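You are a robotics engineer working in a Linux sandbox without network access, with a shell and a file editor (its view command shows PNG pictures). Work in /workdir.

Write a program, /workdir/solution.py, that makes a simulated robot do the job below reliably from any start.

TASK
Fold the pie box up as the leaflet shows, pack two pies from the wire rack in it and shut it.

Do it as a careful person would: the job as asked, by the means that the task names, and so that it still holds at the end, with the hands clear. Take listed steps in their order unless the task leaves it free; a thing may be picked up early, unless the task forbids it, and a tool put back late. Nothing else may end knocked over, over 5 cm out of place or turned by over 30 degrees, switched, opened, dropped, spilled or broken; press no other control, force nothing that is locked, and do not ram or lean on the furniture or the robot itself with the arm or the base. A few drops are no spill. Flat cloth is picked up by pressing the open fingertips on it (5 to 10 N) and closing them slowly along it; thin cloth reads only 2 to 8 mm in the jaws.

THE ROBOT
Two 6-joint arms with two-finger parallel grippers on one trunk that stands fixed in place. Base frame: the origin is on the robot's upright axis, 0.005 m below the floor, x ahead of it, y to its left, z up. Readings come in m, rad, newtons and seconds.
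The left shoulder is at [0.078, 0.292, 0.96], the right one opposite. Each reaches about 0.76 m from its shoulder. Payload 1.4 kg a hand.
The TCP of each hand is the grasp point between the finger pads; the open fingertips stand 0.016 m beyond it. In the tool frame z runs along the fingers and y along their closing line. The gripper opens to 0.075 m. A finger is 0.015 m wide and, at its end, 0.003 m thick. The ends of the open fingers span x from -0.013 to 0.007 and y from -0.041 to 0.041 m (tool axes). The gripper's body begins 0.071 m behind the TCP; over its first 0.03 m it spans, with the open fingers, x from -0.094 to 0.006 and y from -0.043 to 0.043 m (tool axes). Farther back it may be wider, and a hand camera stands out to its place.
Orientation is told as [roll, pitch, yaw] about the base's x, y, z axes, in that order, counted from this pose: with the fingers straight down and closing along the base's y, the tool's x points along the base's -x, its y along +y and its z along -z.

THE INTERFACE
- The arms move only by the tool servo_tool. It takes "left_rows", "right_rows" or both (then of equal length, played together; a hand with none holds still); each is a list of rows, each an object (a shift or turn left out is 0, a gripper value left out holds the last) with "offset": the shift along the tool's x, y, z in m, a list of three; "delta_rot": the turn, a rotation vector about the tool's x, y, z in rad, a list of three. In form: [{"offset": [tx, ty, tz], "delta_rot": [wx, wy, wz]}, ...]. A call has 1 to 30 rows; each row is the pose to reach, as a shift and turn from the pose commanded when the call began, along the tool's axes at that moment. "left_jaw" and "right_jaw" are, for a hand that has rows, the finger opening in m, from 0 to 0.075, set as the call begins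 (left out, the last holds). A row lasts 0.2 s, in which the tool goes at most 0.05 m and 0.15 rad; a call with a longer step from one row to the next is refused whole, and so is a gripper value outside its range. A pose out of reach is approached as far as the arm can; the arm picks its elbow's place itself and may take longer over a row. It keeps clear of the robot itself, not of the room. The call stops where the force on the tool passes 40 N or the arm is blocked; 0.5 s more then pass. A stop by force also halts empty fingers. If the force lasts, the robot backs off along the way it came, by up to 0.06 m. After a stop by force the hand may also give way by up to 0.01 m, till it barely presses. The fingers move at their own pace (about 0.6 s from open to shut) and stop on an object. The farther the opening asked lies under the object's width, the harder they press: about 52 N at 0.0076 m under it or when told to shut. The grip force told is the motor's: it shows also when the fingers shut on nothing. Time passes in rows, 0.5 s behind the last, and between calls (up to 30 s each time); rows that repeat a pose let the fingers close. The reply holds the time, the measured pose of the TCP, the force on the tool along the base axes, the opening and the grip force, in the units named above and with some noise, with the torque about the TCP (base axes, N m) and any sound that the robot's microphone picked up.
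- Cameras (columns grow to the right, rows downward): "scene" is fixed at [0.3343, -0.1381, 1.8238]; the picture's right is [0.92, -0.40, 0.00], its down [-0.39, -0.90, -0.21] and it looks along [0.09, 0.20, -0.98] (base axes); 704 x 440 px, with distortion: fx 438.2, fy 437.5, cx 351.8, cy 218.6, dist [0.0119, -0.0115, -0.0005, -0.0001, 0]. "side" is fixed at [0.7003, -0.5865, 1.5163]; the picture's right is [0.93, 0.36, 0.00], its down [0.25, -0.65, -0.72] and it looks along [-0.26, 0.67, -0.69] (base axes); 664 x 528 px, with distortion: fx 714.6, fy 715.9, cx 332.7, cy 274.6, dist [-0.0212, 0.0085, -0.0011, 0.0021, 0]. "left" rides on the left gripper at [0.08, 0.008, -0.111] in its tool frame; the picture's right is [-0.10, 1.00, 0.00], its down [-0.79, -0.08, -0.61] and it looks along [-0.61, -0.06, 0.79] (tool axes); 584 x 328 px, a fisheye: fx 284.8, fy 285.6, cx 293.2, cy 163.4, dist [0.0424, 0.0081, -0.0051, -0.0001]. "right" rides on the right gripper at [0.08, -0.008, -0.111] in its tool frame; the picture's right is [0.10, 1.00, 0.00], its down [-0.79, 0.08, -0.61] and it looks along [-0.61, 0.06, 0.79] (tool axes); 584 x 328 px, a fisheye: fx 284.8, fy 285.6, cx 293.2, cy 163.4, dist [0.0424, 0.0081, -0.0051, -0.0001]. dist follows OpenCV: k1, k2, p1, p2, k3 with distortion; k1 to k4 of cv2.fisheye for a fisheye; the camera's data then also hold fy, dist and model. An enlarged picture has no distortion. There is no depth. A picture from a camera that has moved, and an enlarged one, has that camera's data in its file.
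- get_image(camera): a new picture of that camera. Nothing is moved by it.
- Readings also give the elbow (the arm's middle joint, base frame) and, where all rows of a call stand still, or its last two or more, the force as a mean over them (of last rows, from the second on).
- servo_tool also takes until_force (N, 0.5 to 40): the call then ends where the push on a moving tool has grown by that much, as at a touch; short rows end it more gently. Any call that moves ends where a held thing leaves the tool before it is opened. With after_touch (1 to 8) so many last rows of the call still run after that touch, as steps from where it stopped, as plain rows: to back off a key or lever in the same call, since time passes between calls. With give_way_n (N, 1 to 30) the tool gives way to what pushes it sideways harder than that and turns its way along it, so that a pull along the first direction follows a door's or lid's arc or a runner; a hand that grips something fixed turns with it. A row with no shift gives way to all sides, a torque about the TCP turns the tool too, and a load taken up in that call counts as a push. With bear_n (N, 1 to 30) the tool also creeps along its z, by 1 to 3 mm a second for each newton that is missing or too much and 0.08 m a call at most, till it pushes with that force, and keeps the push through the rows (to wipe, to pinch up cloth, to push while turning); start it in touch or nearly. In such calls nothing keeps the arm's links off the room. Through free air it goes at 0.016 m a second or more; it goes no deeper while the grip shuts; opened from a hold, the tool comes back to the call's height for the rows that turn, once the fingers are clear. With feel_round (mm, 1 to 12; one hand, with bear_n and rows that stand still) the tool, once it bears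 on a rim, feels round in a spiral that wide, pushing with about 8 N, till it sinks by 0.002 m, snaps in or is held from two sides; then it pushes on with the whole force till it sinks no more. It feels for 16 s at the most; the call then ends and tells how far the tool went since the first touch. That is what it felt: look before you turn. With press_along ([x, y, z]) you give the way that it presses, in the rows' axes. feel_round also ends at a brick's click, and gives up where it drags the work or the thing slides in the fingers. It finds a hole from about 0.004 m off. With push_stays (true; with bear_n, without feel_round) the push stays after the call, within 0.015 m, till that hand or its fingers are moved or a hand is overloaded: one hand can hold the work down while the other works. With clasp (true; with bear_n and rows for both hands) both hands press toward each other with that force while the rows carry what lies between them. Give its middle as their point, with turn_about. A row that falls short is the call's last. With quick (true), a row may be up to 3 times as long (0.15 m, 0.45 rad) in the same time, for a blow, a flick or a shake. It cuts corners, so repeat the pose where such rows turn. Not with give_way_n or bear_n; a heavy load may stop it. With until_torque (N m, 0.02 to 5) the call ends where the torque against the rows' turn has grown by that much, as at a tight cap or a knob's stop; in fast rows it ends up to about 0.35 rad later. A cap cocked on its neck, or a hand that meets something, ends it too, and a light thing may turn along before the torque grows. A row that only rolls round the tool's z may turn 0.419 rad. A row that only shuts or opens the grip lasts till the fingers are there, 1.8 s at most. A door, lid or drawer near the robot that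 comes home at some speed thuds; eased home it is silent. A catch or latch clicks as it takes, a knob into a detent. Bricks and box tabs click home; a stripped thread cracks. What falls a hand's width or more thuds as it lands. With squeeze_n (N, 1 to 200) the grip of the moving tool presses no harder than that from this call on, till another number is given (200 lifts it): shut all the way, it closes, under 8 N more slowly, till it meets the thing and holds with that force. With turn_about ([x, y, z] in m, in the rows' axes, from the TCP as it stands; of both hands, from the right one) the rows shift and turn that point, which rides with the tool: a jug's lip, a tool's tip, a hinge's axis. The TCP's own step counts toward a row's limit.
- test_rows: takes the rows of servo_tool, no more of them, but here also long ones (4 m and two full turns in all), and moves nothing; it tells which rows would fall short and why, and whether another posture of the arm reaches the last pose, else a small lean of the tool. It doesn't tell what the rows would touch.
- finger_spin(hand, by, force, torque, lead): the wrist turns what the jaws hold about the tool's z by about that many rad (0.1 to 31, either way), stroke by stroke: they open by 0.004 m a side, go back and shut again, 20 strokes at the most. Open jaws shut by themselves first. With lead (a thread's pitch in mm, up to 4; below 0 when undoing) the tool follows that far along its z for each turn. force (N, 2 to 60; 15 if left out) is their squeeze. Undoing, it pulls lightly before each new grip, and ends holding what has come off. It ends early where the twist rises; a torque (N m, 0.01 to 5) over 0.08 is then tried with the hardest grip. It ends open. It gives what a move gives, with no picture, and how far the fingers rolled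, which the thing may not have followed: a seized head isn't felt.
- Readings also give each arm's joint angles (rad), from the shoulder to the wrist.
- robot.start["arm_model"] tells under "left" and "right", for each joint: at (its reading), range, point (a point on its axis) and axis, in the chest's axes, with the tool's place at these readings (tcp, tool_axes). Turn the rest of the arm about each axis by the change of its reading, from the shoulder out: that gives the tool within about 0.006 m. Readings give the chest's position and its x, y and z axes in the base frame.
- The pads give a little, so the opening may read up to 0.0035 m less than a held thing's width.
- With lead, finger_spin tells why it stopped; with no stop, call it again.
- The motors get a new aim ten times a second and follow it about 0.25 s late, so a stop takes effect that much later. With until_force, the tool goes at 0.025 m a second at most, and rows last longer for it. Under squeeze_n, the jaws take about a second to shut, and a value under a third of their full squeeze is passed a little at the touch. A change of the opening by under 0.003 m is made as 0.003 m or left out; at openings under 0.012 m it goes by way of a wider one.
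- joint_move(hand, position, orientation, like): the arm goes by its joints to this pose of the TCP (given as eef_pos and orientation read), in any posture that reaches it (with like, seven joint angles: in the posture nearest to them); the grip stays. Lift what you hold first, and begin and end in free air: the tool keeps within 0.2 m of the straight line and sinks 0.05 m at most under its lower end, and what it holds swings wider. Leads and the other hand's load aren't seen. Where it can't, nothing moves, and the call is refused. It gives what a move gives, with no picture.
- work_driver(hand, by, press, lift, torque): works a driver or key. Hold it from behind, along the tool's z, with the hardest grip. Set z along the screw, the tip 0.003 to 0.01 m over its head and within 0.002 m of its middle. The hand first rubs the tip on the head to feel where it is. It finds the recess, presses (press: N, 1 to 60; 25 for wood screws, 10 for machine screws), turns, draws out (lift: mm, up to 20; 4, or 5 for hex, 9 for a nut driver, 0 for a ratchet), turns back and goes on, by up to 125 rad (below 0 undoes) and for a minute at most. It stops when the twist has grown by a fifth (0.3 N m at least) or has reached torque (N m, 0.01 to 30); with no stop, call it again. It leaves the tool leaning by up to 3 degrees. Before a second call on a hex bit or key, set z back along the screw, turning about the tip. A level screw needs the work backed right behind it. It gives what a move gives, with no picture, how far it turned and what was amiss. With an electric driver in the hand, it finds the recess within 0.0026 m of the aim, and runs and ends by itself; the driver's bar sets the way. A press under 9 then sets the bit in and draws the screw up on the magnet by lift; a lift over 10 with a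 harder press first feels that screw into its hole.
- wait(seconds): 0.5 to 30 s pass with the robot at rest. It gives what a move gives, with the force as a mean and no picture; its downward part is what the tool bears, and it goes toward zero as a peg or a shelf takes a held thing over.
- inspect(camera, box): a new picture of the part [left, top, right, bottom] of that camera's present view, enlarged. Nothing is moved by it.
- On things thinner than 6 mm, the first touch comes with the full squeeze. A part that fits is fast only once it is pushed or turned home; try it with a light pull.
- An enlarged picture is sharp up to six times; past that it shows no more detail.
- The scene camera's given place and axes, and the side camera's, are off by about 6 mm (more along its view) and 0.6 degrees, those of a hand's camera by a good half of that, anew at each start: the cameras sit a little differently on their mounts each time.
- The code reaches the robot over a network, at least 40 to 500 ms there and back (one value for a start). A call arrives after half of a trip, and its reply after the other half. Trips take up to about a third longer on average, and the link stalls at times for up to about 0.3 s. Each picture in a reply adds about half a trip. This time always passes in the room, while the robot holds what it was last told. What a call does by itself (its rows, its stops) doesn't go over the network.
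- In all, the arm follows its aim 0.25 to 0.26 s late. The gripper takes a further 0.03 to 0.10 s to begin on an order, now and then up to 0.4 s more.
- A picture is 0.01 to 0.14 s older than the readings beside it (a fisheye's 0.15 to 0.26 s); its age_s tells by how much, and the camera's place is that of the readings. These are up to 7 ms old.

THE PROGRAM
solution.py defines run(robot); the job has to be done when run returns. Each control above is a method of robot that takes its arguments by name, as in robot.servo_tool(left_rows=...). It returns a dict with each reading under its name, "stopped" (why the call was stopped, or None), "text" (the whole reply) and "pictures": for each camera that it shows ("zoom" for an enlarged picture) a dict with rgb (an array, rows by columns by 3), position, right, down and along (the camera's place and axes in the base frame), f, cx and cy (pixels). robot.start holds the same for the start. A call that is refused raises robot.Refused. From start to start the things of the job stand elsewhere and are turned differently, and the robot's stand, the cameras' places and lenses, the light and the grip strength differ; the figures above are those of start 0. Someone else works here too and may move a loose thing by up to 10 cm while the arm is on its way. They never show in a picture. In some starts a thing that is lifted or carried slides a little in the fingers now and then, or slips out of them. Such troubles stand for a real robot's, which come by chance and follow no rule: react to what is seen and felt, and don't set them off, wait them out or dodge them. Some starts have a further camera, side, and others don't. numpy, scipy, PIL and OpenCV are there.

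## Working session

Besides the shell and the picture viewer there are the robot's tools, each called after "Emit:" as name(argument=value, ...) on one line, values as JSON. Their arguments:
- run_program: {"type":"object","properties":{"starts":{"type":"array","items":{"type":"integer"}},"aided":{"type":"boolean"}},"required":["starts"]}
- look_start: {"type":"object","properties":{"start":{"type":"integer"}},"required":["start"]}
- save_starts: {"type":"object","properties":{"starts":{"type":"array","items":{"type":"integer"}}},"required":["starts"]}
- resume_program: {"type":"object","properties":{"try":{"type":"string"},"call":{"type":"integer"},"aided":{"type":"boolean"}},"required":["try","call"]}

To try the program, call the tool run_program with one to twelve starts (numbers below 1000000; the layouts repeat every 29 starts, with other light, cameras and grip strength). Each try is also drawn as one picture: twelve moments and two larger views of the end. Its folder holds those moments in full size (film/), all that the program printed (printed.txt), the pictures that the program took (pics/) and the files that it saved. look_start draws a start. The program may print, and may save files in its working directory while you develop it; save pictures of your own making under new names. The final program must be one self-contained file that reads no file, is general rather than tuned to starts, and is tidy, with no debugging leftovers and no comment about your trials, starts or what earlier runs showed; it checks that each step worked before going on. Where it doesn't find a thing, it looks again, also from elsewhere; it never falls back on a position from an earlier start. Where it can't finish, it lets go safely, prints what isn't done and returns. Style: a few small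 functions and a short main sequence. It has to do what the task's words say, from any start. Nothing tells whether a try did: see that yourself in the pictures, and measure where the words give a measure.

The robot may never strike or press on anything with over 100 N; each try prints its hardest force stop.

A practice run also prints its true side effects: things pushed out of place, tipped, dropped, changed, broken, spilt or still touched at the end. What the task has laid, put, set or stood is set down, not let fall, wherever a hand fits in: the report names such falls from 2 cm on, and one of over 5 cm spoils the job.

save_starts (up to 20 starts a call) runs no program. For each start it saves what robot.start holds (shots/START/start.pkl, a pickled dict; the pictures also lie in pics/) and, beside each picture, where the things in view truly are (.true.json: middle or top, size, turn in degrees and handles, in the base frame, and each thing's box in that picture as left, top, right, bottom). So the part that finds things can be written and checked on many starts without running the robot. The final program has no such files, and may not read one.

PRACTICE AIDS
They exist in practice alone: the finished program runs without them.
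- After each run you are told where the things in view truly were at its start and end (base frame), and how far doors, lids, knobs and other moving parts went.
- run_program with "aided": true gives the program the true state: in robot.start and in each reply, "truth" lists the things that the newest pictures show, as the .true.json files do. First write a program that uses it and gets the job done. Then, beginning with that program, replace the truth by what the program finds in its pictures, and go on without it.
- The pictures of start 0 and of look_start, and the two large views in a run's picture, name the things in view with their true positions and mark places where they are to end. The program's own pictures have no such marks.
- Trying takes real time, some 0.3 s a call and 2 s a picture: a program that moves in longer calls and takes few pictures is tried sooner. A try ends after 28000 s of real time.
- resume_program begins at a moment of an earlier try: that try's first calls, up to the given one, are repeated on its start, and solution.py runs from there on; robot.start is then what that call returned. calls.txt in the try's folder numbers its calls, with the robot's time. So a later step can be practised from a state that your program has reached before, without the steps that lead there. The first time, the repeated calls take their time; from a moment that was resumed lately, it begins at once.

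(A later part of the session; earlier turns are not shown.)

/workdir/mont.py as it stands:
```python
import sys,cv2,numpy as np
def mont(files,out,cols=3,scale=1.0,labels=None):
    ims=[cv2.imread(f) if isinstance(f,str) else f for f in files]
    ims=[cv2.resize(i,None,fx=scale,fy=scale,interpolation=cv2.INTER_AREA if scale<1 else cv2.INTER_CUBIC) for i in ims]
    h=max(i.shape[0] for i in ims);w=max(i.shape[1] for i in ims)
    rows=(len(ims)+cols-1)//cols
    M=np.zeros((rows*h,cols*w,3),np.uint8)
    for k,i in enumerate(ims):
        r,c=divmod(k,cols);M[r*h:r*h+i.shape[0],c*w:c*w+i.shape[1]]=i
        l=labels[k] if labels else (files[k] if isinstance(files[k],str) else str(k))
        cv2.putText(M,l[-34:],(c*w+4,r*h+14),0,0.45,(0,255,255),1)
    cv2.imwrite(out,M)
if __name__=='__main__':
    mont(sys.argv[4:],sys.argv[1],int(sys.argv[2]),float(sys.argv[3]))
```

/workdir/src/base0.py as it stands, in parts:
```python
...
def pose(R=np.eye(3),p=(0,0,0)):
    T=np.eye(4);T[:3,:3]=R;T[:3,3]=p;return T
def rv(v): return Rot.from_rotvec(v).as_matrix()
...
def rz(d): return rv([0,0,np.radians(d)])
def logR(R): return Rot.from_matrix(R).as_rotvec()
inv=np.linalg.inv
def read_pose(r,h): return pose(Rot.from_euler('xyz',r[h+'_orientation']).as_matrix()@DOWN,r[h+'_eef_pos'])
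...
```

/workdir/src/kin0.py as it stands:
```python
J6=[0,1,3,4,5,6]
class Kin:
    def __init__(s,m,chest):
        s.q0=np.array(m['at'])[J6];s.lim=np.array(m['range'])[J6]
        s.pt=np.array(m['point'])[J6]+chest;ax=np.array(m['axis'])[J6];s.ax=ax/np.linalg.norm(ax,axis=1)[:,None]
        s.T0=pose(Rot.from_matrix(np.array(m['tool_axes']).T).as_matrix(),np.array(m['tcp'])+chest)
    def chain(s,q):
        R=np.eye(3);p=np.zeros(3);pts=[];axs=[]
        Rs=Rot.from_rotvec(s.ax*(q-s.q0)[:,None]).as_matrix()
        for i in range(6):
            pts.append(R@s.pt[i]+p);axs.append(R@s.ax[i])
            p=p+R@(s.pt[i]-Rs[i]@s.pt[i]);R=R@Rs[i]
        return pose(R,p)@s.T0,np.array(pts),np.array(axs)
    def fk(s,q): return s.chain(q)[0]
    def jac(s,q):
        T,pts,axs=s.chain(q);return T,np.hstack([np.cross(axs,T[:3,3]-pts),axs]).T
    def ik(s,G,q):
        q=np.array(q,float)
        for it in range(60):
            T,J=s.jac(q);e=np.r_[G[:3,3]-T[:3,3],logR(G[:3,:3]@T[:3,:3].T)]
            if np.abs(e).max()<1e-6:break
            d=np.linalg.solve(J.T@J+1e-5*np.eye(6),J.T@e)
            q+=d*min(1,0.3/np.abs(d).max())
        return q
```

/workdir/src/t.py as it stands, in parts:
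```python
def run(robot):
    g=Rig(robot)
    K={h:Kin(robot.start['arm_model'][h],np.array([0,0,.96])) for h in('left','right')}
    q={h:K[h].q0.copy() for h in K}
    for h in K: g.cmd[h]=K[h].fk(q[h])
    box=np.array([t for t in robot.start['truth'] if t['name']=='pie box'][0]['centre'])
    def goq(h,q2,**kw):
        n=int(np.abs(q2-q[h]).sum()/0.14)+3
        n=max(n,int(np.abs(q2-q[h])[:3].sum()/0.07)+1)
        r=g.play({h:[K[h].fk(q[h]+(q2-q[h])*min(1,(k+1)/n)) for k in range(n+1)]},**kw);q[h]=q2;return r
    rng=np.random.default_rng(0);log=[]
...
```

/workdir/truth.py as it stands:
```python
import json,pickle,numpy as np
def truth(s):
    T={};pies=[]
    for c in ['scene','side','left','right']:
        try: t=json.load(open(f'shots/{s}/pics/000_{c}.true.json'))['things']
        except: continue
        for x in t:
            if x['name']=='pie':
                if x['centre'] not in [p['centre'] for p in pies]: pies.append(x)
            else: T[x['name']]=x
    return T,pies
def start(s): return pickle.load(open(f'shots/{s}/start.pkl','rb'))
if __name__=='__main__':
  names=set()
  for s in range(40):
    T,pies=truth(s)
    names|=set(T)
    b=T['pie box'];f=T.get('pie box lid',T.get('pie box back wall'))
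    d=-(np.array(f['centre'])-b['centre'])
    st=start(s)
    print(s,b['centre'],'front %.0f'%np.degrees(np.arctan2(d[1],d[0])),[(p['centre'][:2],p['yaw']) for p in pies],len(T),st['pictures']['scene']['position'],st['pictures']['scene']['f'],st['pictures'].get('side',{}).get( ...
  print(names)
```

Emit:
run_program(starts=[7,1,4], aided=true)

```text
start 7: the program ran to its end; ended at 340 s after 129 calls; force stops 0; side effects: none; picture: runs/006_start7/film.png
truly, at the start (base frame, m): pie box middle [0.481, 0.089, 0.723], turned 31.0 degrees; pie middle [0.607, -0.192, 0.749], turned -133.0 degrees; pie box inside top [0.481, 0.09, 0.725], turned 31.0 degrees; pie middle [0.671, -0.132, 0.75], turned -140.0 degrees; pie box left back ear middle [0.341, 0.113, 0.723], turned to 0.0 degrees (shut 90.0, open 0.0); pie box left lid wing middle [0.302, 0.198, 0.723], turned to 0.0 degrees (shut 90.0, open 0.0); pie box left side middle [0.39, 0.033, 0.723], turned to 0.0 degrees (shut 90.0, open 0.0); pie box back wall middle [0.432, 0.169, 0.723], turned to -0.0 degrees (shut 90.0, open 0.0); pie box lid middle [0.385, 0.246, 0.723], turned to 0.0 degrees (shut 90.0, open 0.0); pie box lid flap middle [0.341, 0.318, 0.723], turned to 0.0 degrees (shut 90.0, open 0.0); pie box left front ear middle [0.44, -0.048, 0.723], turned to -0.0 degrees (shut 90.0, open 0.0); pie box right lid wing middle [0.466, 0.298, 0.723], turned to 0.0 degrees (shut 90.0, open 0.0); pie box right back ear middle [0.524, 0.225, 0.723], turned to 0.0 degrees (shut 90.0, open 0.0); pie box front wall middle [0.531, 0.008, 0.723], turned to -0.0 degrees (shut 90.0, open 0.0); pie box right side middle [0.573, 0.144, 0.723], turned to -0.0 degrees (shut 90.0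, open 0.0); pie box wall top middle [0.546, -0.017, 0.723], turned to -0.0 degrees (shut 90.0, open 0.0)
truly, at the end (base frame, m): pie box middle [0.481, 0.089, 0.723], turned 31.0 degrees; pie middle [0.607, -0.192, 0.749], turned -133.0 degrees; pie box inside top [0.481, 0.09, 0.725], turned 31.0 degrees; pie middle [0.671, -0.132, 0.75], turned -140.0 degrees; pie box lid flap middle [0.341, 0.318, 0.723], turned to 0.0 degrees (shut 90.0, open 0.0); teal t-shirt middle [0.103, 0.61, 0.745], its own corners (two of the hem, then the upper outer ends) [[0.048, 0.537, 0.724], [0.14, 0.538, 0.737], [0.202, 0.58, 0.733], [0.01, 0.664, 0.723]], the middle of its top edge [0.205, 0.655, 0.736], 24% lying open; pie box lid middle [0.385, 0.246, 0.723], turned to 0.0 degrees (shut 90.0, open 0.0); pie box right lid wing middle [0.466, 0.298, 0.723], turned to 0.0 degrees (shut 90.0, open 0.0); pie box left lid wing middle [0.302, 0.198, 0.723], turned to 0.0 degrees (shut 90.0, open 0.0); pie box back wall middle [0.432, 0.169, 0.723], turned to -0.0 degrees (shut 90.0, open 0.0); pie box right back ear middle [0.524, 0.225, 0.723], turned to 0.0 degrees (shut 90.0, open 0.0); pie box left back ear middle [0.341, 0.113, 0.723], turned to 0.0 degrees (shut 90.0, open 0.0)
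truly, parts that move: pie box left back ear turns from 90 (shut) to 0 (open) degrees: 0 at the start, 0 to 0 on the way, 0 at the end; pie box left lid wing turns from 90 (shut) to 0 (open) degrees: 0 at the start, 0 to 0 on the way, 0 at the end; pie box left side turns from 90 (shut) to 0 (open) degrees: 0 at the start, 0 to 0 on the way, 0 at the end; pie box back wall turns from 90 (shut) to 0 (open) degrees: -0 at the start, -0 to -0 on the way, -0 at the end; pie box lid turns from 90 (shut) to 0 (open) degrees: 0 at the start, 0 to 0 on the way, 0 at the end; pie box lid flap turns from 90 (shut) to 0 (open) degrees: 0 at the start, 0 to 0 on the way, 0 at the end; pie box left front ear turns from 90 (shut) to 0 (open) degrees: -0 at the start, -0 to -0 on the way, -0 at the end; pie box right lid wing turns from 90 (shut) to 0 (open) degrees: 0 at the start, 0 to 0 on the way, 0 at the end
dict_keys(['stopped', 'text', 'taken', 'truth', 'pictures'])

start 1: the program ran to its end; ended at 370 s after 130 calls; force stops 0; side effects: tt napkin was pushed out of place; tt napkin is still touched; picture: runs/006_start1/film.png
truly, at the start (base frame, m): pie box middle [0.352, 0.151, 0.725], turned 23.0 degrees; pie middle [0.383, -0.16, 0.751], turned -173.0 degrees; pie box inside top [0.351, 0.152, 0.726], turned 23.0 degrees; pie middle [0.471, -0.155, 0.751], turned -180.0 degrees; wire rack middle [0.427, -0.157, 0.73], turned 93.0 degrees; pie box inner wall middle [0.41, 0.01, 0.725], turned to -0.0 degrees (shut 90.0, open 0.0); pie box wall top middle [0.399, 0.036, 0.725], turned to -0.0 degrees (shut 90.0, open 0.0); pie box left front ear middle [0.289, 0.022, 0.725], turned to -0.0 degrees (shut 90.0, open 0.0); pie box back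 wall middle [0.315, 0.238, 0.725], turned to -0.0 degrees (shut 90.0, open 0.0); pie box left back ear middle [0.217, 0.197, 0.725], turned to 0.0 degrees (shut 90.0, open 0.0); pie box left side middle [0.253, 0.109, 0.725], turned to 0.0 degrees (shut 90.0, open 0.0); pie box front wall middle [0.388, 0.063, 0.725], turned to -0.0 degrees (shut 90.0, open 0.0); pie box lid middle [0.281, 0.321, 0.725], turned to 0.0 degrees (shut 90.0, open 0.0); pie box left lid wing middle [0.191, 0.287, 0.725], turned to 0.0 degrees (shut 90.0, open 0.0); pie box right back ear middle [0.415, 0.279, 0.725], turned to 0.0 degrees (shut 90.0, open 0.0); pie box right side middle [0.451, 0.192, 0.725], turned to -0.0 degrees (shut 90.0, open 0.0)
truly, at the end (base frame, m): pie box middle [0.352, 0.151, 0.725], turned 23.0 degrees; pie middle [0.607, -0.127, 0.737], turned -79.0 degrees; pie box inside top [0.351, 0.152, 0.727], turned 23.0 degrees; pie middle [0.246, -0.374, 0.738], turned -171.0 degrees; napkin middle [0.309, -0.482, 0.744], its own corners [[0.287, -0.527, 0.726], [0.375, -0.525, 0.73], [0.4, -0.499, 0.726], [0.256, -0.39, 0.726]], 22% lying open; pie box right front ear middle [0.487, 0.104, 0.725], turned to 0.0 degrees (shut 90.0, open 0.0); pie box right side middle [0.451, 0.192, 0.725], turned to -0.0 degrees (shut 90.0, open 0.0); pie box front wall middle [0.388, 0.063, 0.725], turned to 0.0 degrees (shut 90.0, open 0.0); pie box wall top middle [0.399, 0.036, 0.725], turned to 0.0 degrees (shut 90.0, open 0.0); pie box inner wall middle [0.41, 0.01, 0.725], turned to 0.0 degrees (shut 90.0, open 0.0); pie box right back ear middle [0.415, 0.279, 0.725], turned to -0.0 degrees (shut 90.0, open 0.0); wire rack middle [0.394, -0.128, 0.73], turned 90.0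 degrees; pie box back wall middle [0.315, 0.238, 0.725], turned to -0.0 degrees (shut 90.0, open 0.0); pie box left front ear middle [0.289, 0.022, 0.725], turned to 0.0 degrees (shut 90.0, open 0.0); pie box left side middle [0.253, 0.11, 0.725], turned to -0.0 degrees (shut 90.0, open 0.0); pie box left back ear middle [0.217, 0.197, 0.725], turned to 0.0 degrees (shut 90.0, open 0.0)
truly, parts that move: pie box inner wall turns from 90 (shut) to 0 (open) degrees: -0 at the start, -0 to -0 on the way, 0 at the end; pie box wall top turns from 90 (shut) to 0 (open) degrees: -0 at the start, -0 to -0 on the way, 0 at the end; pie box left front ear turns from 90 (shut) to 0 (open) degrees: -0 at the start, -0 to -0 on the way, 0 at the end; pie box back wall turns from 90 (shut) to 0 (open) degrees: -0 at the start, -0 to -0 on the way, -0 at the end; pie box left back ear turns from 90 (shut) to 0 (open) degrees: 0 at the start, 0 to 0 on the way, 0 at the end; pie box left side turns from 90 (shut) to 0 (open) degrees: 0 at the start, 0 to 0 on the way, -0 at the end; pie box front wall turns from 90 (shut) to 0 (open) degrees: -0 at the start, -0 to -0 on the way, 0 at the end; pie box lid turns from 90 (shut) to 0 (open) degrees: 0 at the start, 0 to 0 on the way, 0 at the end
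dict_keys(['stopped', 'text', 'taken', 'truth', 'pictures'])

start 4: the program ran to its end; ended at 380 s after 133 calls; force stops 0; side effects: none; picture: runs/006_start4/film.png
truly, at the start (base frame, m): pie box middle [0.486, 0.115, 0.727], turned -17.0 degrees; pie middle [0.455, -0.137, 0.753], turned -20.0 degrees; pie box inside top [0.486, 0.117, 0.729], turned -17.0 degrees; pie middle [0.374, -0.101, 0.753], turned -27.0 degrees; pie box left side middle [0.384, 0.148, 0.727], turned to 0.0 degrees (shut 90.0, open 0.0); pie box left back ear middle [0.412, 0.237, 0.727], turned to 0.0 degrees (shut 90.0, open 0.0); pie box left front ear middle [0.355, 0.057, 0.727], turned to -0.0 degrees (shut 90.0, open 0.0); pie box back wall middle [0.514, 0.206, 0.727], turned to -0.0 degrees (shut 90.0, open 0.0); pie box front wall middle [0.457, 0.025, 0.727], turned to -0.0 degrees (shut 90.0, open 0.0); pie box left lid wing middle [0.45, 0.323, 0.727], turned to 0.0 degrees (shut 90.0, open 0.0); wire rack middle [0.414, -0.119, 0.733], turned -114.0 degrees; pie box wall top middle [0.449, -0.003, 0.727], turned to -0.0 degrees (shut 90.0, open 0.0); pie box inner wall middle [0.44, -0.03, 0.727], turned to -0.0 degrees (shut 90.0, open 0.0); pie box lid middle [0.541, 0.291, 0.727], turned to -0.0 degrees (shut 90.0, open 0.0); pie box right side middle [0.588, 0.083, 0.727], turned to -0.0 degrees (shut 90.0, open 0.0); pie box right back ear middle [0.616, 0.173, 0.727], turned to 0.0 degrees (shut 90.0, open 0.0)
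truly, at the end (base frame, m): pie box middle [0.486, 0.115, 0.727], turned -17.0 degrees; pie middle [0.455, -0.137, 0.753], turned -20.0 degrees; pie box inside top [0.486, 0.117, 0.729], turned -17.0 degrees; pie middle [0.374, -0.101, 0.753], turned -27.0 degrees; napkin middle [0.461, -0.434, 0.747], its own corners [[0.409, -0.457, 0.728], [0.475, -0.524, 0.732], [0.521, -0.487, 0.73], [0.459, -0.306, 0.728]], 28% lying open; pie box left lid wing middle [0.45, 0.323, 0.727], turned to 0.0 degrees (shut 90.0, open 0.0); pie box left back ear middle [0.412, 0.237, 0.727], turned to 0.0 degrees (shut 90.0, open 0.0); pie box lid flap middle [0.567, 0.372, 0.727], turned to 0.0 degrees (shut 90.0, open 0.0); pie box lid middle [0.541, 0.291, 0.727], turned to -0.0 degrees (shut 90.0, open 0.0); wire rack middle [0.414, -0.119, 0.733], turned -114.0 degrees; pie box left side middle [0.384, 0.148, 0.727], turned to 0.0 degrees (shut 90.0, open 0.0); pie box back wall middle [0.514, 0.206, 0.727], turned to -0.0 degrees (shut 90.0, open 0.0)
truly, parts that move: pie box left side turns from 90 (shut) to 0 (open) degrees: 0 at the start, 0 to 0 on the way, 0 at the end; pie box left back ear turns from 90 (shut) to 0 (open) degrees: 0 at the start, 0 to 0 on the way, 0 at the end; pie box left front ear turns from 90 (shut) to 0 (open) degrees: -0 at the start, -0 to -0 on the way, -0 at the end; pie box back wall turns from 90 (shut) to 0 (open) degrees: -0 at the start, -0 to -0 on the way, -0 at the end; pie box front wall turns from 90 (shut) to 0 (open) degrees: -0 at the start, -0 to -0 on the way, -0 at the end; pie box left lid wing turns from 90 (shut) to 0 (open) degrees: 0 at the start, 0 to 0 on the way, 0 at the end; pie box wall top turns from 90 (shut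) to 0 (open) degrees: -0 at the start, -0 to -0 on the way, -0 at the end; pie box inner wall turns from 90 (shut) to 0 (open) degrees: -0 at the start, -0 to -0 on the way, -0 at the end
dict_keys(['stopped', 'text', 'taken', 'truth', 'pictures'])
```

```bash
cd /workdir; cat runs/006_start1/printed.txt | head; cat > src/vis0.py <<'E'
HALF=[(-291,60.4),(-248,72.3),(-248,77),(-240.8,77),(-225.3,119.8),(-173.8,119.8),(-145,102),(-135.9,94.5),(-129,85),(-127.2,77),(-120.3,77),(-120.3,81.5),(-66,81.5),(-66,84.5),(-124.5,84.5),(-124.5,120.5),(-104.7,130.3),(-66,130.3),(-66,132.3),(66,132.3),(66,130.3),(104.7,130.3),(124.5,120.5),(124.5,84.5),(66,84.5),(66,82.7),(120.3,82.7),(120.3,79),(173.8,76),(173.8,62),(176.7,60),(176.7,29),(173.8,27.5)]
OUT=np.array(HALF+[(x,-y) for x,y in HALF[::-1]])/1000
def outline_samples(step=0.005):
    P=[];N=[]
    for a,b in zip(OUT,np.roll(OUT,-1,0)):
        L=np.linalg.norm(b-a);m=(a+b)/2
        if L<0.008 or (0.08<abs(m[1])<0.086 and abs(m[0])<0.13): continue
        n=max(1,int(L/step));d=(b-a)/L
        for t in np.linspace(0.003,L-0.003,n) if n>1 else [L/2]: P.append([*(a+d*t),0.0016]);N.append([-d[1],d[0],0])
    return np.array(P),np.array(N)
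OP,ON=outline_samples()
def cam_pose(c): return pose(Rot.from_matrix(np.array([c['right'],c['down'],c['along']]).T).as_matrix(),c['position'])
def ap(T,P): return np.asarray(P)@T[:3,:3].T+T[:3,3]
def pix(c,P):
    x,y,z=P[...,0],P[...,1],P[...,2];k=c.get('dist')
    if c.get('model')=='fisheye':
        r=np.hypot(x,y)+1e-9;t=np.arctan2(r,z);t2=np.minimum(t,1.4)**2
        s=t*(1+t2*(k[0]+t2*(k[1]+t2*(k[2]+t2*k[3]))))/r;x=x*s;y=y*s
    else:
        z=np.maximum(z,1e-3);x=x/z;y=y/z
        if k is not None:
            r=np.minimum(x*x+y*y,1.5);s=1+r*(k[0]+r*(k[1]+r*k[4]))
            x,y=x*s+2*k[2]*x*y+k[3]*(r+2*x*x),y*s+k[2]*(r+2*y*y)+2*k[3]*x*y
    return np.stack([c['cx']+c['f']*x,c['cy']+c.get('fy',c['f'])*y],-1)
def samp(im,uv):
    uv=uv.astype(np.float32);return cv2.remap(im,uv[...,0],uv[...,1],cv2.INTER_LINEAR,borderMode=cv2.BORDER_CONSTANT,borderValue=(np.nan,)*3)
def fit_flat(c,T,verbose=False):
    # T: blank in camera
    L=np.log(cv2.GaussianBlur(c['rgb'].astype(np.float32),(0,0),0.7)+8)
    warm=L[...,0]-L[...,2]
    a=pix(c,ap(T,OP-ON*0.004));b=pix(c,ap(T,OP+ON*0.004))
    best=None
    for wz in np.radians([-6,-3,0,3,6]):
      W=np.array([[wx,wy,wz] for wx in np.radians(np.arange(-10,10.1,.7)) for wy in np.radians(np.arange(-10,10.1,.7))])
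      Rs=Rot.from_rotvec(W).as_matrix()
      a=pix(c,ap(T,OP-ON*0.005)@Rs.transpose(0,2,1));b=pix(c,ap(T,OP+ON*0.005)@Rs.transpose(0,2,1))
      s=np.nansum(np.clip(np.minimum(samp(warm,b)-samp(warm,a),samp(L[...,2].copy(),a)-samp(L[...,2].copy(),b)),0,0.2),1)
      if best is None or s.max()>best[0]: best=(s.max(),Rs[s.argmax()])
    T=pose(best[1])@T
    B=cv2.GaussianBlur(c['rgb'][...,2].astype(np.float32),(0,0),0.7)
    for reach in[14,10,7,4,3,2.5]:
        p=pix(c,ap(T,OP));t=pix(c,ap(T,OP+np.cross(ON,[0,0,1])*1e-4))-p;t/=np.linalg.norm(t,axis=1)[:,None]
        n=np.c_[t[:,1],-t[:,0]];n*=np.sign(((pix(c,ap(T,OP+ON*1e-3))-p)*n).sum(1))[:,None]
        s=np.arange(-reach-2,reach+2.1,0.5);uv=p[:,None]+n[:,None]*s[None,:,None]
        v=samp(B,uv);gr=np.nan_to_num(v[:,2:-6]-v[:,6:-2]);s=s[4:-4]
        k=np.clip(gr.argmax(1),1,len(s)-2);i=np.arange(len(k));g0,g1,g2=gr[i,k-1],gr[i,k],gr[i,k+1]
        off=s[k]+0.5*np.clip(0.5*(g0-g2)/np.minimum(g0-2*g1+g2,-1e-6),-1,1)
        e=p+n*off[:,None]
        wo=samp(warm,(e+n*5)[None])[0]-samp(warm,(e-n*3)[None])[0]
        ok=(g1>0.08*np.nanmax(np.nan_to_num(v),1))&(wo>0.06)
        for it in range(4):
            P=ap(T,OP);p=pix(c,P);r=((e-p)*n).sum(1)
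            J=np.stack([((pix(c,P+1e-5*(np.eye(3)[j] if j<3 else np.cross(np.eye(3)[j-3],P)))-p)*n).sum(1)/1e-5 for j in range(6)],1)
            w=ok/(1+(r/(reach/5))**2)**(2 if reach<8 else 1)
            H=J.T@(J*w[:,None])+np.diag([1e4]*3+[1e2]*3)*(reach/4)**2
            d=np.linalg.solve(H,J.T@(w*r));T=pose(rv(d[3:]),d[:3])@T
    good=ok&(np.abs(r)<1)
    return T,good.sum(),r[good].std(),H,e[good]
E
cat > cal1.py <<'E'
exec(open('src/base0.py').read());exec(open('src/kin0.py').read());exec(open('src/vis0.py').read())
from truth import *
from mont import mont
import warnings;warnings.simplefilter('ignore')
LOC={'pie box':(0,0),'pie box back wall':(-94.7,0),'pie box front wall':(94.8,0),'pie box lid':(-184.2,0),'pie box lid flap':(-269.1,0),'pie box wall top':(123.7,0),'pie box left side':(0,-107.2),'pie box right side':(0,107.2),'pie box left lid wing':(-187.2,-96.2),'pie box right lid wing':(-187.2,96.2),'pie box left back ear':(-94.2,-107.1),'pie box right back ear':(-94.2,107.1),'pie box left front ear':(95.1,-106.8),'pie box right front ear':(95.1,106.8),'pie box inner wall':(151.8,0)}
def truebox(s):
    T,_=truth(s);n=[k for k in LOC if k in T]
    a=np.array([complex(*LOC[k]) for k in n])/1000;b=np.array([complex(*T[k]['centre'][:2]) for k in n])
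    r=np.sum((b-b.mean())*np.conj(a-a.mean()));r/=abs(r);o=b.mean()-r*a.mean()
    return pose(rz(np.degrees(np.angle(r))),[o.real,o.imag,(T['pie box']['centre'][2]+sum(T['pie box']['foot_top_z']))/3])
if __name__=='__main__':
  ims=[];res={}
  for s in[7,1,4]:
    L=pickle.load(open(f'runs/006_start{s}/log.pkl','rb'));B=truebox(s)
    for i,(h,qq,r) in enumerate(L):
        c=r['pictures'][h];C=cam_pose(c)
        T,n,sd,H,e=fit_flat(c,inv(C)@B)
        Ct=B@inv(T)
        if h=='scene': print(s,h,n,sd,Ct[:3,3]-C[:3,3]);continue
        M=read_pose(r,h);Mt=Ct@inv(C)@M
        q=np.array(r[h+'_joint angles'])[J6]
        bad=np.abs(q-qq[1]).max()>0.05
        if s==7 and i%2: print(s,h,n,'%.2f'%sd,((Mt[:3,3]-M[:3,3])*1000).round(1),np.degrees(logR(M[:3,:3].T@Mt[:3,:3])).round(1),np.sign(qq[1]-qq[0]),bad)
        if bad and not res.get(('bad',s,h)): res[('bad',s,h)]=1;print('first bad',s,h,i,qq,q,r['text'][:200], r['stopped'])
        res.setdefault((s,h),[]).append((q,qq,M,C,T,H,n,B,bad))
        im=c['rgb'][...,::-1].copy()
        for p in e: cv2.circle(im,(int(p[0]),int(p[1])),1,(255,0,0),-1)
        if i%14==3: ims.append(im)
  pickle.dump(res,open('cal1.pkl','wb'));mont(ims,'v/a.jpg',3)
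E
time python3 cal1.py
```

```text
dict_keys(['stopped', 'text', 'taken', 'truth', 'pictures'])
7 scene 264 0.22615718803404142 [-0.0103 -0.0002  0.0055]
7 left 139 0.27 [  1.7  -6.3 -12.3] [ 3.4 -3.4 -1.8] [ 1.  1. -1. -1.  1.  1.] False
7 left 133 0.17 [  0.3 -11.4  -5.3] [-2.1 -4.9 -0.8] [-1. -1. -1.  1.  1.  1.] False
7 left 130 0.31 [ 1.9 -7.2 -5. ] [ 2.2 -3.3 -2.9] [ 1.  1. -1.  1.  1.  1.] False
7 left 137 0.22 [ 0.3 -0.4 -4.1] [ 5.  -1.4  1.2] [-1.  1. -1.  1. -1.  1.] False
7 left 116 0.25 [ 2.2 -5.1 -2.7] [ 4.4 -2.2 -0.5] [ 1.  1. -1.  1.  1.  1.] False
7 left 133 0.19 [ 1.2 -9.  10.9] [-2.6 -4.7  0.6] [-1.  1. -1.  1. -1. -1.] False
7 left 120 0.22 [ -5.6 -13.7  -8.4] [-5.6 -0.3 -0.2] [ 1. -1.  1.  1. -1. -1.] False
7 left 107 0.25 [ 0.6 -3.5  6.5] [ 4.9 -1.6 -0.4] [-1.  1. -1.  1. -1. -1.] False
7 left 84 0.17 [ 1.2 -6.5 -3.2] [ 2.  -3.6  2.7] [-1.  1. -1. -1. -1.  1.] False
7 left 67 0.24 [ -1.9 -10.2 -12.8] [-2.5 -2.5 -2.5] [ 1.  1. -1.  1.  1.  1.] False
7 left 121 0.22 [  0.6 -11.   -0.5] [-2.7 -4.3 -0.3] [ 1. -1. -1.  1.  1. -1.] False
7 left 127 0.20 [ -0.1  -9.6 -11.5] [-4.  -3.9 -1. ] [ 1.  1. -1.  1.  1.  1.] False
7 left 149 0.28 [ 1.  -6.9 -4.7] [ 3.5 -3.6 -1.3] [ 1.  1. -1.  1.  1.  1.] False
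7 left 177 0.22 [-3.4 -4.4 10. ] [ 3.8  2.  -2.8] [ 1. -1.  1. -1.  1.  1.] False
7 right 164 0.25 [11.9 -5.4 -7.2] [3.1 0.2 3.1] [ 1.  1.  1. -1. -1.  1.] False
7 right 93 0.17 [  7.3  -7.2 -10.1] [ 2.6 -1.2  3. ] [-1.  1. -1.  1. -1.  1.] False
7 right 137 0.24 [ 13.2  -9.5 -11.5] [ 3.3 -1.9  3.2] [ 1. -1.  1. -1.  1.  1.] False
7 right 111 0.22 [  8.7  -5.3 -11.2] [ 3.7 -1.2  3.6] [-1. -1.  1. -1. -1.  1.] False
7 right 147 0.25 [12.7 -6.4 -9.7] [ 3.1 -0.   3.3] [ 1. -1.  1. -1.  1.  1.] False
7 right 104 0.29 [ 9.6 -9.3 -8.7] [ 2.7 -1.4  2.3] [-1. -1.  1. -1. -1.  1.] False
7 right 91 0.22 [ 10.9 -10.7 -11.4] [ 3.  -3.3  3.2] [-1.  1. -1.  1. -1.  1.] False
7 right 114 0.27 [ 4.7 -2.6 -4.1] [0.8 3.2 1.8] [ 1.  1. -1. -1.  1. -1.] False
7 right 178 0.22 [ 2.9  0.4 -5.3] [2.  2.9 2.8] [-1. -1.  1.  1. -1. -1.] False
7 right 77 0.24 [  9.5  -4.  -11.1] [ 2.9 -1.2  3.4] [-1.  1. -1.  1. -1.  1.] False
7 right 177 0.23 [ 4.6 -1.5 -6.4] [2.  2.5 2.5] [-1. -1.  1. -1. -1. -1.] False
7 right 84 0.25 [  8.   -7.3 -12.3] [ 2.3 -2.   3.3] [-1.  1. -1.  1. -1.  1.] False
7 right 142 0.18 [-2.6 -1.8 -8.3] [-1.3  3.1  3.6] [ 1. -1.  1. -1.  1. -1.] False
7 right 133 0.21 [ 5.3 -3.8 -7.2] [1.2 3.  1.9] [ 1. -1.  1. -1. -1.  1.] False
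1 scene 249 0.2076182644265459 [-0.0116 -0.0066 -0.013 ]
first bad 1 left 17 (array([ 0.6882,  0.2357,  2.0619,  0.9009,  1.4521, -1.6634]), array([ 0.4625, -0.0412,  2.9036, -0.4443,  1.7894,  1.123 ])) [0.546 0.068 2.604 0.037 1.665 0.143] taken None
first bad 1 right 29 (array([-0.3385,  0.1117,  1.6277,  1.402 ,  1.5709, -0.3385]), array([0.6693, 0.8995, 1.5386, 0.1643, 0.9458, 1.3345])) [0.278 0.579 1.59  0.644 1.197 0.684] taken None
4 scene 238 0.19264699536936697 [ 0.003   0.0057 -0.0087]
real	0m16.167s
user	0m16.035s
sys	0m2.012s
```

View /workdir/v/a.jpg

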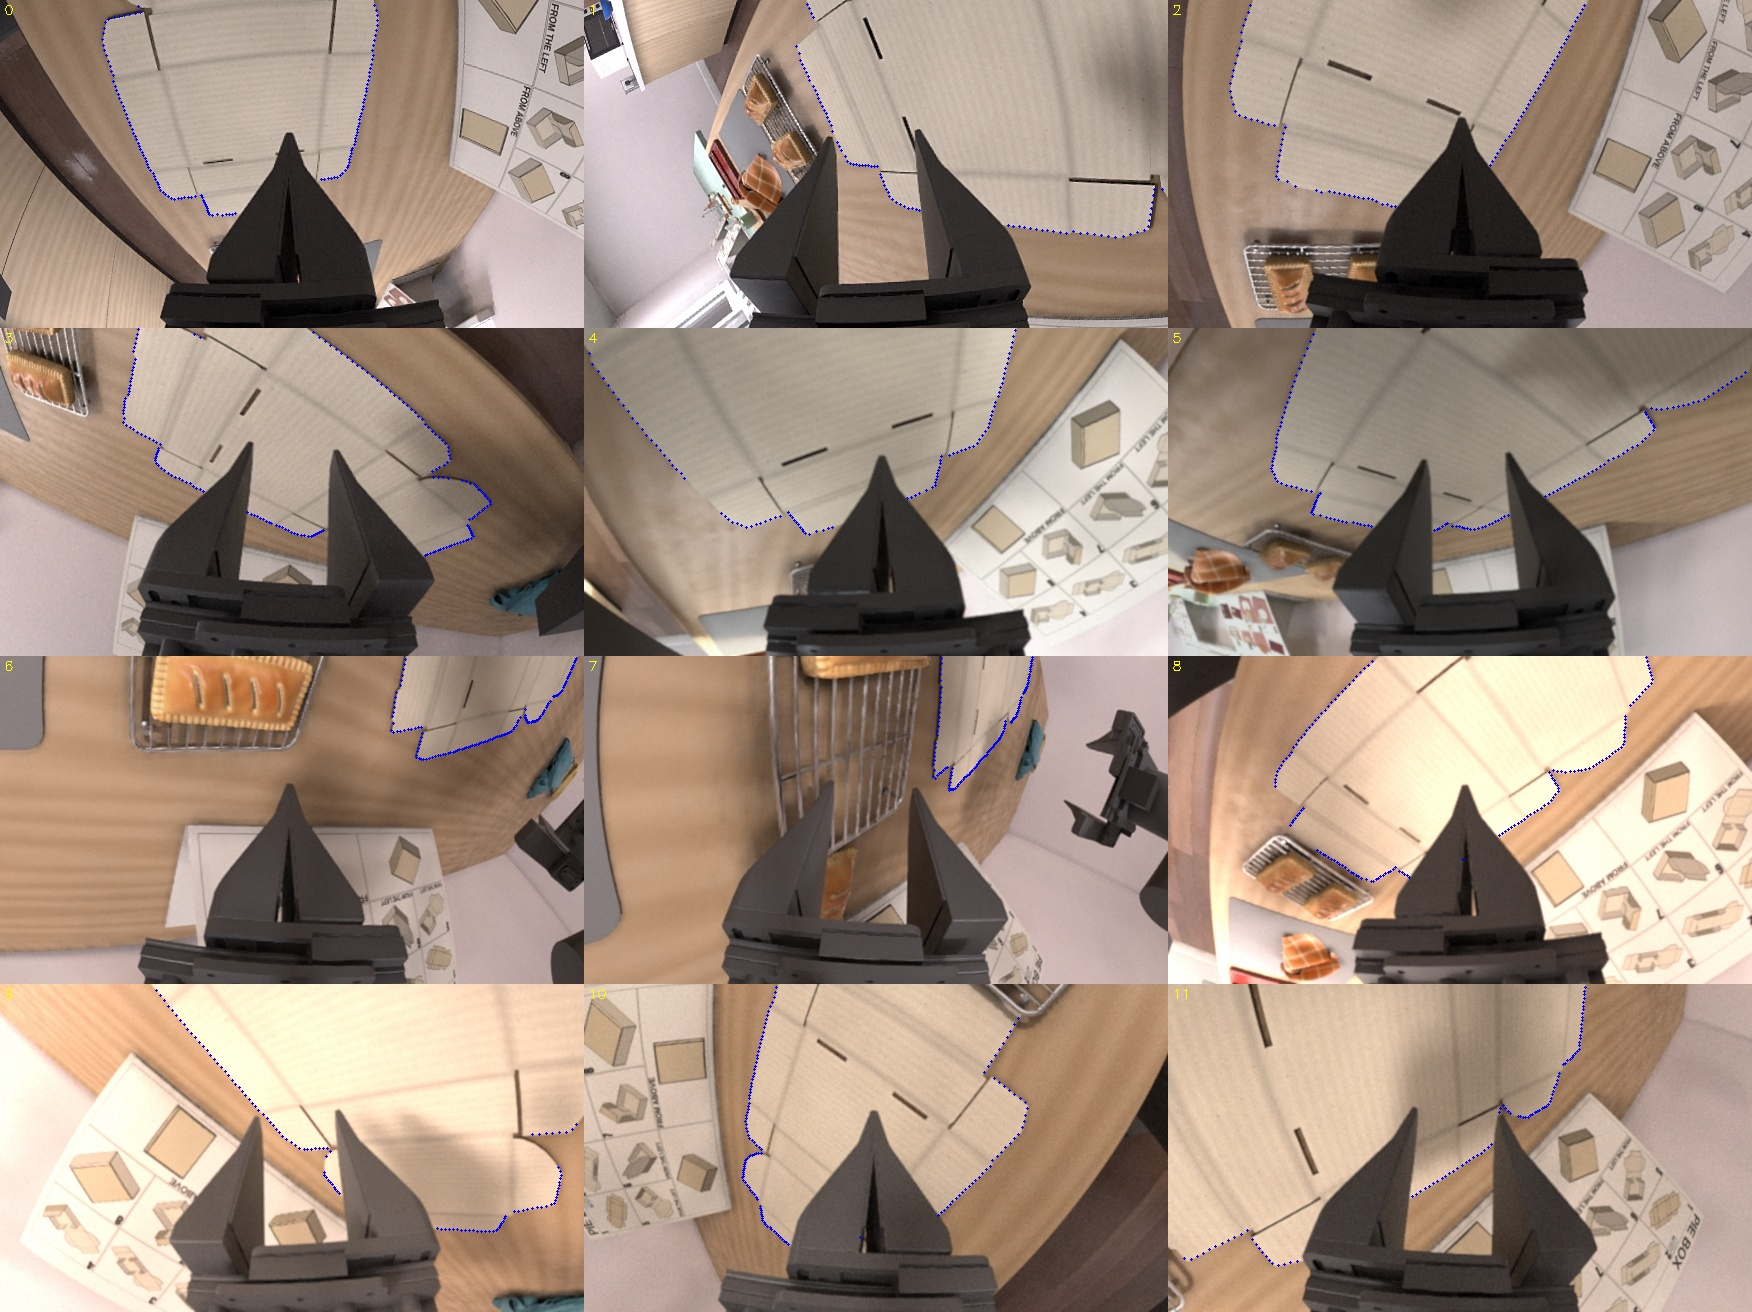

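```bash
cd /workdir; cat > cal2.py <<'E'
from cal1 import *
from scipy.optimize import least_squares
res=pickle.load(open('cal1.pkl','rb'))
def grav(K,q):
    T,p,a=K.chain(q)
    # point masses: upper arm, forearm, wrist, hand
    ms=[(1,1.47,(p[1]+p[2])/2),(2,0.98,(p[2]+p[3])/2),(3,0.47,p[4]*.8+p[3]*.2),(4,0.4,p[5]),(5,0.6,ap(T,[-.044,0,-.09]))]
    return np.array([sum(m*np.cross(c-p[j],[0,0,-9.81])@a[j] for k,m,c in ms if k>=j) for j in range(6)])
for key,D in res.items():
    if key[0]=='bad':continue
    s,h=key;K=Kin(start(s)['arm_model'][h],np.array([0,0,.96]))
    D=[d for d in D if d[6]>60]
    Q=[K.ik(d[2],d[0]) for d in D];G=[grav(K,q) for q in Q]
    X=[inv(d[2])@d[3] for d in D]
    print(key,len(D),'mount',X[0][:3,3])
    for name,use in [('off',[1,1,0,0,0,0]),('off+sag',[1,1,1,0,0,0]),('+lashg',[1,1,1,1,0,0]),('+lashdir',[1,1,1,0,1,0]),('+base',[1,1,1,0,0,1]),('all',[1,1,1,1,1,1])]:
        mask=np.repeat(use,6).astype(bool)
        def f(x,raw=False):
            p=np.zeros(36);p[mask]=x;p=p.reshape(6,6);out=[]
            for d,q,g,Xi in zip(D,Q,G,X):
                qt=q+p[0]+p[2]*g+p[3]*np.tanh(g/0.05)+p[4]*np.sign(d[1][1]-d[1][0])
                M=pose(rv(p[5,3:]),p[5,:3])@K.fk(qt)
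                Xc=pose(rv(p[1,3:]),p[1,:3])@Xi
                E=inv(M@Xc)@d[7]@inv(d[4])
                if raw:
                    Mt=d[7]@inv(d[4])@inv(Xc);out.append(np.r_[(Mt[:3,3]-M[:3,3])*1000,np.degrees(logR(Mt[:3,:3]@M[:3,:3].T))]);continue
                e=np.r_[E[:3,3],logR(E[:3,:3])]
                W=np.linalg.cholesky(inv(inv(d[5])*0.5+np.diag([.0005**2]*3+[.002**2]*3))).T
                out.append(W@e)
            return np.array(out) if raw else np.r_[np.ravel(out),x/0.04]
        r=least_squares(f,np.zeros(mask.sum()),loss='soft_l1',x_scale=0.01,max_nfev=12)
        p=np.zeros(36);p[mask]=r.x
        print('  ',name,'cost %.0f'%r.cost,(np.median(np.abs(f(r.x,True)),0)*1.48).round(2))
        if name in('+lashg',): print((p.reshape(6,6)[:4]*1000).round(1))
E
time python3 cal2.py
```

```text
(7, 'left') 28 mount [ 0.0804  0.0085 -0.1109]
   off cost 372 [4.57 3.06 4.31 0.36 0.57 0.36]
   off+sag cost 284 [3.16 2.67 1.96 0.6  0.56 0.4 ]
   +lashg cost 283 [3.19 2.76 1.91 0.56 0.56 0.39]
[[   5.9  -65.7   56.5 -119.2  -19.7    6.3]
 [  -2.5    1.1    9.5   -5.4   -1.2   -6.4]
 [  -0.     5.8   -1.7   10.3   34.1    0.3]
 [   0.   -65.7   56.5   -1.     1.4    5.3]]
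   +lashdir cost 447 [4.23 2.29 2.58 0.8  1.98 0.59]
   +base cost 134 [1.47 1.63 1.34 0.31 0.21 0.25]
   all cost 130 [1.84 1.38 1.88 0.19 0.25 0.17]
(7, 'right') 28 mount [ 0.0807 -0.0072 -0.1108]
   off cost 179 [2.03 1.9  1.84 0.33 0.28 0.25]
   off+sag cost 216 [1.67 2.01 1.93 0.52 0.29 0.39]
   +lashg cost 201 [1.88 1.97 1.73 0.54 0.22 0.35]
[[ -2.9  10.7  -4.2  18.2  40.5  23.2]
 [ -8.    2.1   4.5   1.6  -8.   23.1]
 [  0.   -0.2  -2.9   9.1 -27.9  -0.2]
 [ -0.   10.7  -4.2  19.1   5.6  -4.8]]
   +lashdir cost 150 [0.77 1.26 1.91 0.39 0.41 0.3 ]
   +base cost 120 [1.24 1.68 0.81 0.34 0.24 0.27]
   all cost 49 [0.69 0.71 1.08 0.2  0.15 0.14]
(1, 'left') 28 mount [ 0.0803  0.0084 -0.1108]
   off cost 200 [2.88 1.7  1.15 0.24 0.31 0.35]
   off+sag cost 160 [2.64 1.75 0.62 0.35 0.25 0.34]
   +lashg cost 159 [2.57 1.86 0.62 0.35 0.22 0.33]
[[  1.4  13.9 -14.2  35.6  31.6 -10.9]
 [ -1.2  -3.8   3.8   5.8   0.1  11. ]
 [  0.   -1.4   0.5   2.9  -5.2   0.3]
 [ -0.   13.9 -14.2   1.4  -0.7   5.8]]
   +lashdir cost 128 [1.67 1.48 0.59 0.26 0.27 0.17]
   +base cost 69 [0.92 1.01 0.63 0.15 0.19 0.26]
   all cost 49 [1.05 0.89 0.6  0.12 0.21 0.08]
(1, 'right') 14 mount [ 0.0804 -0.0071 -0.1106]
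   off cost 103 [3.06 3.59 2.27 0.38 0.39 0.26]
   off+sag cost 98 [3.42 3.13 2.71 0.21 0.27 0.28]
   +lashg cost 93 [2.97 2.29 2.36 0.25 0.34 0.24]
[[  5.   10.3 -24.5  86.7  25.6  -5.5]
 [ -2.2   2.9   8.   -1.8  -2.5  -5.7]
 [  0.    0.9  -5.4  40.6 -18.4   0.1]
 [  0.   10.3 -24.5  -4.5   8.9   1.2]]
   +lashdir cost 88 [2.16 2.64 2.1  0.24 0.22 0.19]
   +base cost 53 [0.88 2.03 1.31 0.15 0.2  0.15]
   all cost 46 [1.3  1.49 0.89 0.23 0.24 0.14]
(4, 'left') 28 mount [ 0.0805  0.0084 -0.1109]
   off cost 89 [0.97 1.32 0.58 0.31 0.19 0.2 ]
   off+sag cost 70 [0.68 1.05 0.58 0.19 0.14 0.22]
   +lashg cost 70 [0.65 1.09 0.54 0.22 0.12 0.22]
[[ -9.2  -5.3   1.9  -1.1 -17.8  -7.3]
 [  1.3  -2.8   0.8   0.8   3.3   7.4]
 [ -0.    0.6  -0.1  10.5   9.9  -0.5]
 [  0.   -5.3   1.9   2.2   0.  -11. ]]
   +lashdir cost 37 [0.51 0.86 0.51 0.16 0.12 0.11]
   +base cost 57 [0.79 1.05 0.57 0.16 0.11 0.21]
   all cost 26 [0.55 0.55 0.53 0.1  0.11 0.09]
(4, 'right') 28 mount [ 0.0803 -0.0073 -0.111 ]
   off cost 101 [0.97 0.88 1.12 0.15 0.21 0.17]
   off+sag cost 125 [0.99 1.   1.14 0.15 0.26 0.31]
   +lashg cost 137 [1.32 1.51 0.85 0.23 0.26 0.27]
[[-6.   0.2  0.3 -1.4  1.7 20.8]
 [-2.7  4.3  3.5 -2.7 -0.5 20.6]
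 [-0.   0.3  1.  -0.3 -0.1  0. ]
 [ 0.   0.2  0.3 -1.4  0.2  0. ]]
   +lashdir cost 107 [0.73 0.99 1.1  0.27 0.5  0.25]
   +base cost 171 [1.48 1.58 1.01 0.44 0.42 0.3 ]
   all cost 95 [0.77 1.13 0.78 0.18 0.29 0.15]
real	0m32.250s
user	0m32.381s
sys	0m0.048s
```

```bash
cd /workdir; cat > cal3.py <<'E'
from cal1 import *
from scipy.optimize import minimize
from scipy.linalg import block_diag
res=pickle.load(open('cal1.pkl','rb'))
def grav(K,q):
    T,p,a=K.chain(q)
    ms=[(1,1.47,(p[1]+p[2])/2),(2,0.98,(p[2]+p[3])/2),(3,0.47,p[4]*.8+p[3]*.2),(4,0.4,p[5]),(5,0.6,ap(T,[-.044,0,-.09]))]
    return np.array([sum(m*np.cross(c-p[j],[0,0,-9.81]) for k,m,c in ms if k>=j) for j in range(6)])
def basis(K,q,dirs,C):
    T,p,a=K.chain(q);o=T[:3,3];Gv=grav(K,q);g=(Gv*a).sum(1);B=[]
    tw=lambda ax,pt:np.r_[np.cross(ax,o-pt),ax]
    tr=lambda ax:np.r_[ax,0,0,0]
    for j in range(6):
        t=tw(a[j],p[j]);grp='a' if j<3 else 'w'
        B+=[('off%d'%j,t),('dir%d'%j,t*dirs[j]),('gain%d'%j,t*(q[j]-[0,.7,1.5,0,1.57,0][j]))]
        B+=[('sin'+grp,t*np.sin(2*q[j])),('sin'+grp,t*np.cos(2*q[j]))]
        if 0<j<5: B+=[('sag%d'%j,t*g[j])]
        if j in(3,4): B+=[('lash%d'%j,t*np.tanh(g[j]/.1))]
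    fr=[np.eye(3)]
    for j in range(6): fr.append(rv(a[j]*(q[j]-K.q0[j]))@fr[-1])
    for j in range(6):
        for k in range(3): B+=[('tilt%s'%(min(j,1)),tw(fr[j][:,k],p[j])),('len%s'%(min(j,1)),tr(fr[j][:,k]))]
    B+=[('flex0',tw(Gv[0],p[0]))]
    for k in range(3): B+=[('camt',tr(C[:3,k])),('camr',tw(C[:3,k],C[:3,3]))]
    return [b[0] for b in B],np.array([b[1] for b in B]).T
sets=[]
for key,D in res.items():
    if key[0]=='bad':continue
    s,h=key;K=Kin(start(s)['arm_model'][h],np.array([0,0,.96]));A=[];Y=[];S=[];qp=D[0][1][0]
    for d in D:
        q=K.ik(d[2],d[0]);dirs=np.clip((q-qp)/0.02,-1,1);qp=q
        if d[6]<60:continue
        names,Bm=basis(K,q,dirs,d[3]);Mt=d[7]@inv(d[4])@inv(d[3])@d[2];M=d[2];Rc=d[3][:3,:3]
        r=M[:3,3]-d[3][:3,3];Ad=np.block([[Rc,np.cross(Rc.T,r).T],[0*Rc,Rc]])
        A.append(Bm);Y.append(np.r_[Mt[:3,3]-M[:3,3],logR(Mt[:3,:3]@M[:3,:3].T)]);S.append(Ad@inv(d[5])@Ad.T)
    sets.append([key,np.array(A),np.array(Y),np.array(S),np.ones(len(A))])
G=sorted(set(names));idx=np.array([G.index(n) for n in names])
def solve(x,A,Y,S,w):
    sd=np.exp(x[:-3])[idx];Cv=(S*np.exp(2*x[-3])+np.diag(np.repeat(np.exp(2*x[-2:]),3)))/w[:,None,None]
    W=inv(np.linalg.cholesky(Cv));a=(W@A*sd).reshape(-1,len(sd));y=(W@Y[...,None]).ravel()
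    H=a.T@a+np.eye(len(sd));p=np.linalg.solve(H,a.T@y);r=y-a@p
    return r@r+p@p+np.linalg.slogdet(H)[1]+np.linalg.slogdet(Cv)[1].sum(),p*sd,r.reshape(-1,6)
x=np.log(np.r_[[0.004]*len(G),0.5,0.0005,0.002])
for it in range(3):
    for st in sets:
        for k in range(3): r=solve(x,*st[1:])[2];st[4]=np.minimum(1,(14/((r**2).sum(1)/st[4]))**2)
    x=minimize(lambda x:sum(solve(x,*st[1:])[0] for st in sets),x,method='L-BFGS-B',bounds=[(-10,2)]*len(x),options=dict(maxiter=40)).x
print({g:round(float(np.exp(v)*1000),1) for g,v in zip(G+['px','t','r'],x)})
for st in sets:
    p=solve(x,*st[1:])[1];r=st[2]-st[1]@p
    print(st[0],(st[4]<1).sum(),(np.median(np.abs(r),0)*1480).round(1),{n:round(float(v*1000),1) for n,v in zip(names,p) if n[:3] in('dir','sag','las','fle','gai') and abs(v)>0.0005})
E
time OMP_NUM_THREADS=1 python3 cal3.py
```

```text
{'camr': 3.5, 'camt': 3.3, 'dir0': 3.0, 'dir1': 1.1, 'dir2': 0.0, 'dir3': 0.1, 'dir4': 1.3, 'dir5': 1.0, 'flex0': 0.0, 'gain0': 0.1, 'gain1': 2.3, 'gain2': 0.2, 'gain3': 0.1, 'gain4': 4.5, 'gain5': 0.0, 'lash3': 3.0, 'lash4': 2.1, 'len0': 6.3, 'len1': 1.0, 'off0': 0.7, 'off1': 0.6, 'off2': 0.4, 'off3': 47.7, 'off4': 27.9, 'off5': 36.3, 'sag1': 0.8, 'sag2': 0.5, 'sag3': 9.6, 'sag4': 0.8, 'sina': 0.0, 'sinw': 0.4, 'tilt0': 9.6, 'tilt1': 0.7, 'px': 693.5, 't': 0.4, 'r': 0.5}
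(7, 'left') 7 [0.8 0.5 0.8 1.7 2.8 1.5] {'dir0': -2.8, 'gain1': 2.8, 'sag1': 0.6, 'sag3': 4.2, 'lash3': 3.8, 'dir4': -1.8, 'gain4': -7.8, 'lash4': -1.3, 'dir5': -1.2}
(7, 'right') 3 [0.6 0.7 0.5 3.5 2.7 1.2] {'dir0': -3.4, 'dir1': -1.2, 'gain1': 0.8, 'sag1': 0.8, 'sag3': 7.1, 'dir4': -1.3, 'gain4': -1.2, 'lash4': 1.4, 'dir5': -1.6}
(1, 'left') 2 [0.7 0.6 0.5 2.4 3.2 1.6] {'dir0': -2.7, 'dir1': -0.9, 'gain1': 1.5, 'sag1': 0.7, 'sag2': 0.5, 'sag3': 6.6, 'lash3': 1.6, 'dir4': -0.8, 'gain4': -2.0, 'lash4': 2.8}
(1, 'right') 4 [0.8 1.5 1.  2.1 1.3 3.1] {'dir0': -3.1, 'dir1': -1.6, 'sag1': 0.9, 'sag3': 18.5, 'lash3': -1.8, 'dir4': -0.8, 'lash4': 1.1}
(4, 'left') 0 [0.6 0.5 0.5 1.9 1.5 1.2] {'dir0': -3.1, 'dir1': -0.9, 'sag1': 0.8, 'sag3': 6.7, 'lash3': 3.5, 'dir4': -1.6, 'gain4': -4.9, 'lash4': 1.4, 'dir5': -0.7}
(4, 'right') 1 [0.5 0.5 0.3 1.3 1.2 0.8] {'dir0': -2.9, 'dir1': -0.9, 'gain1': -0.9, 'sag1': 0.9, 'sag3': 5.7, 'dir4': -0.9, 'lash4': 2.1}
real	0m5.332s
user	0m5.277s
sys	0m0.028s
```

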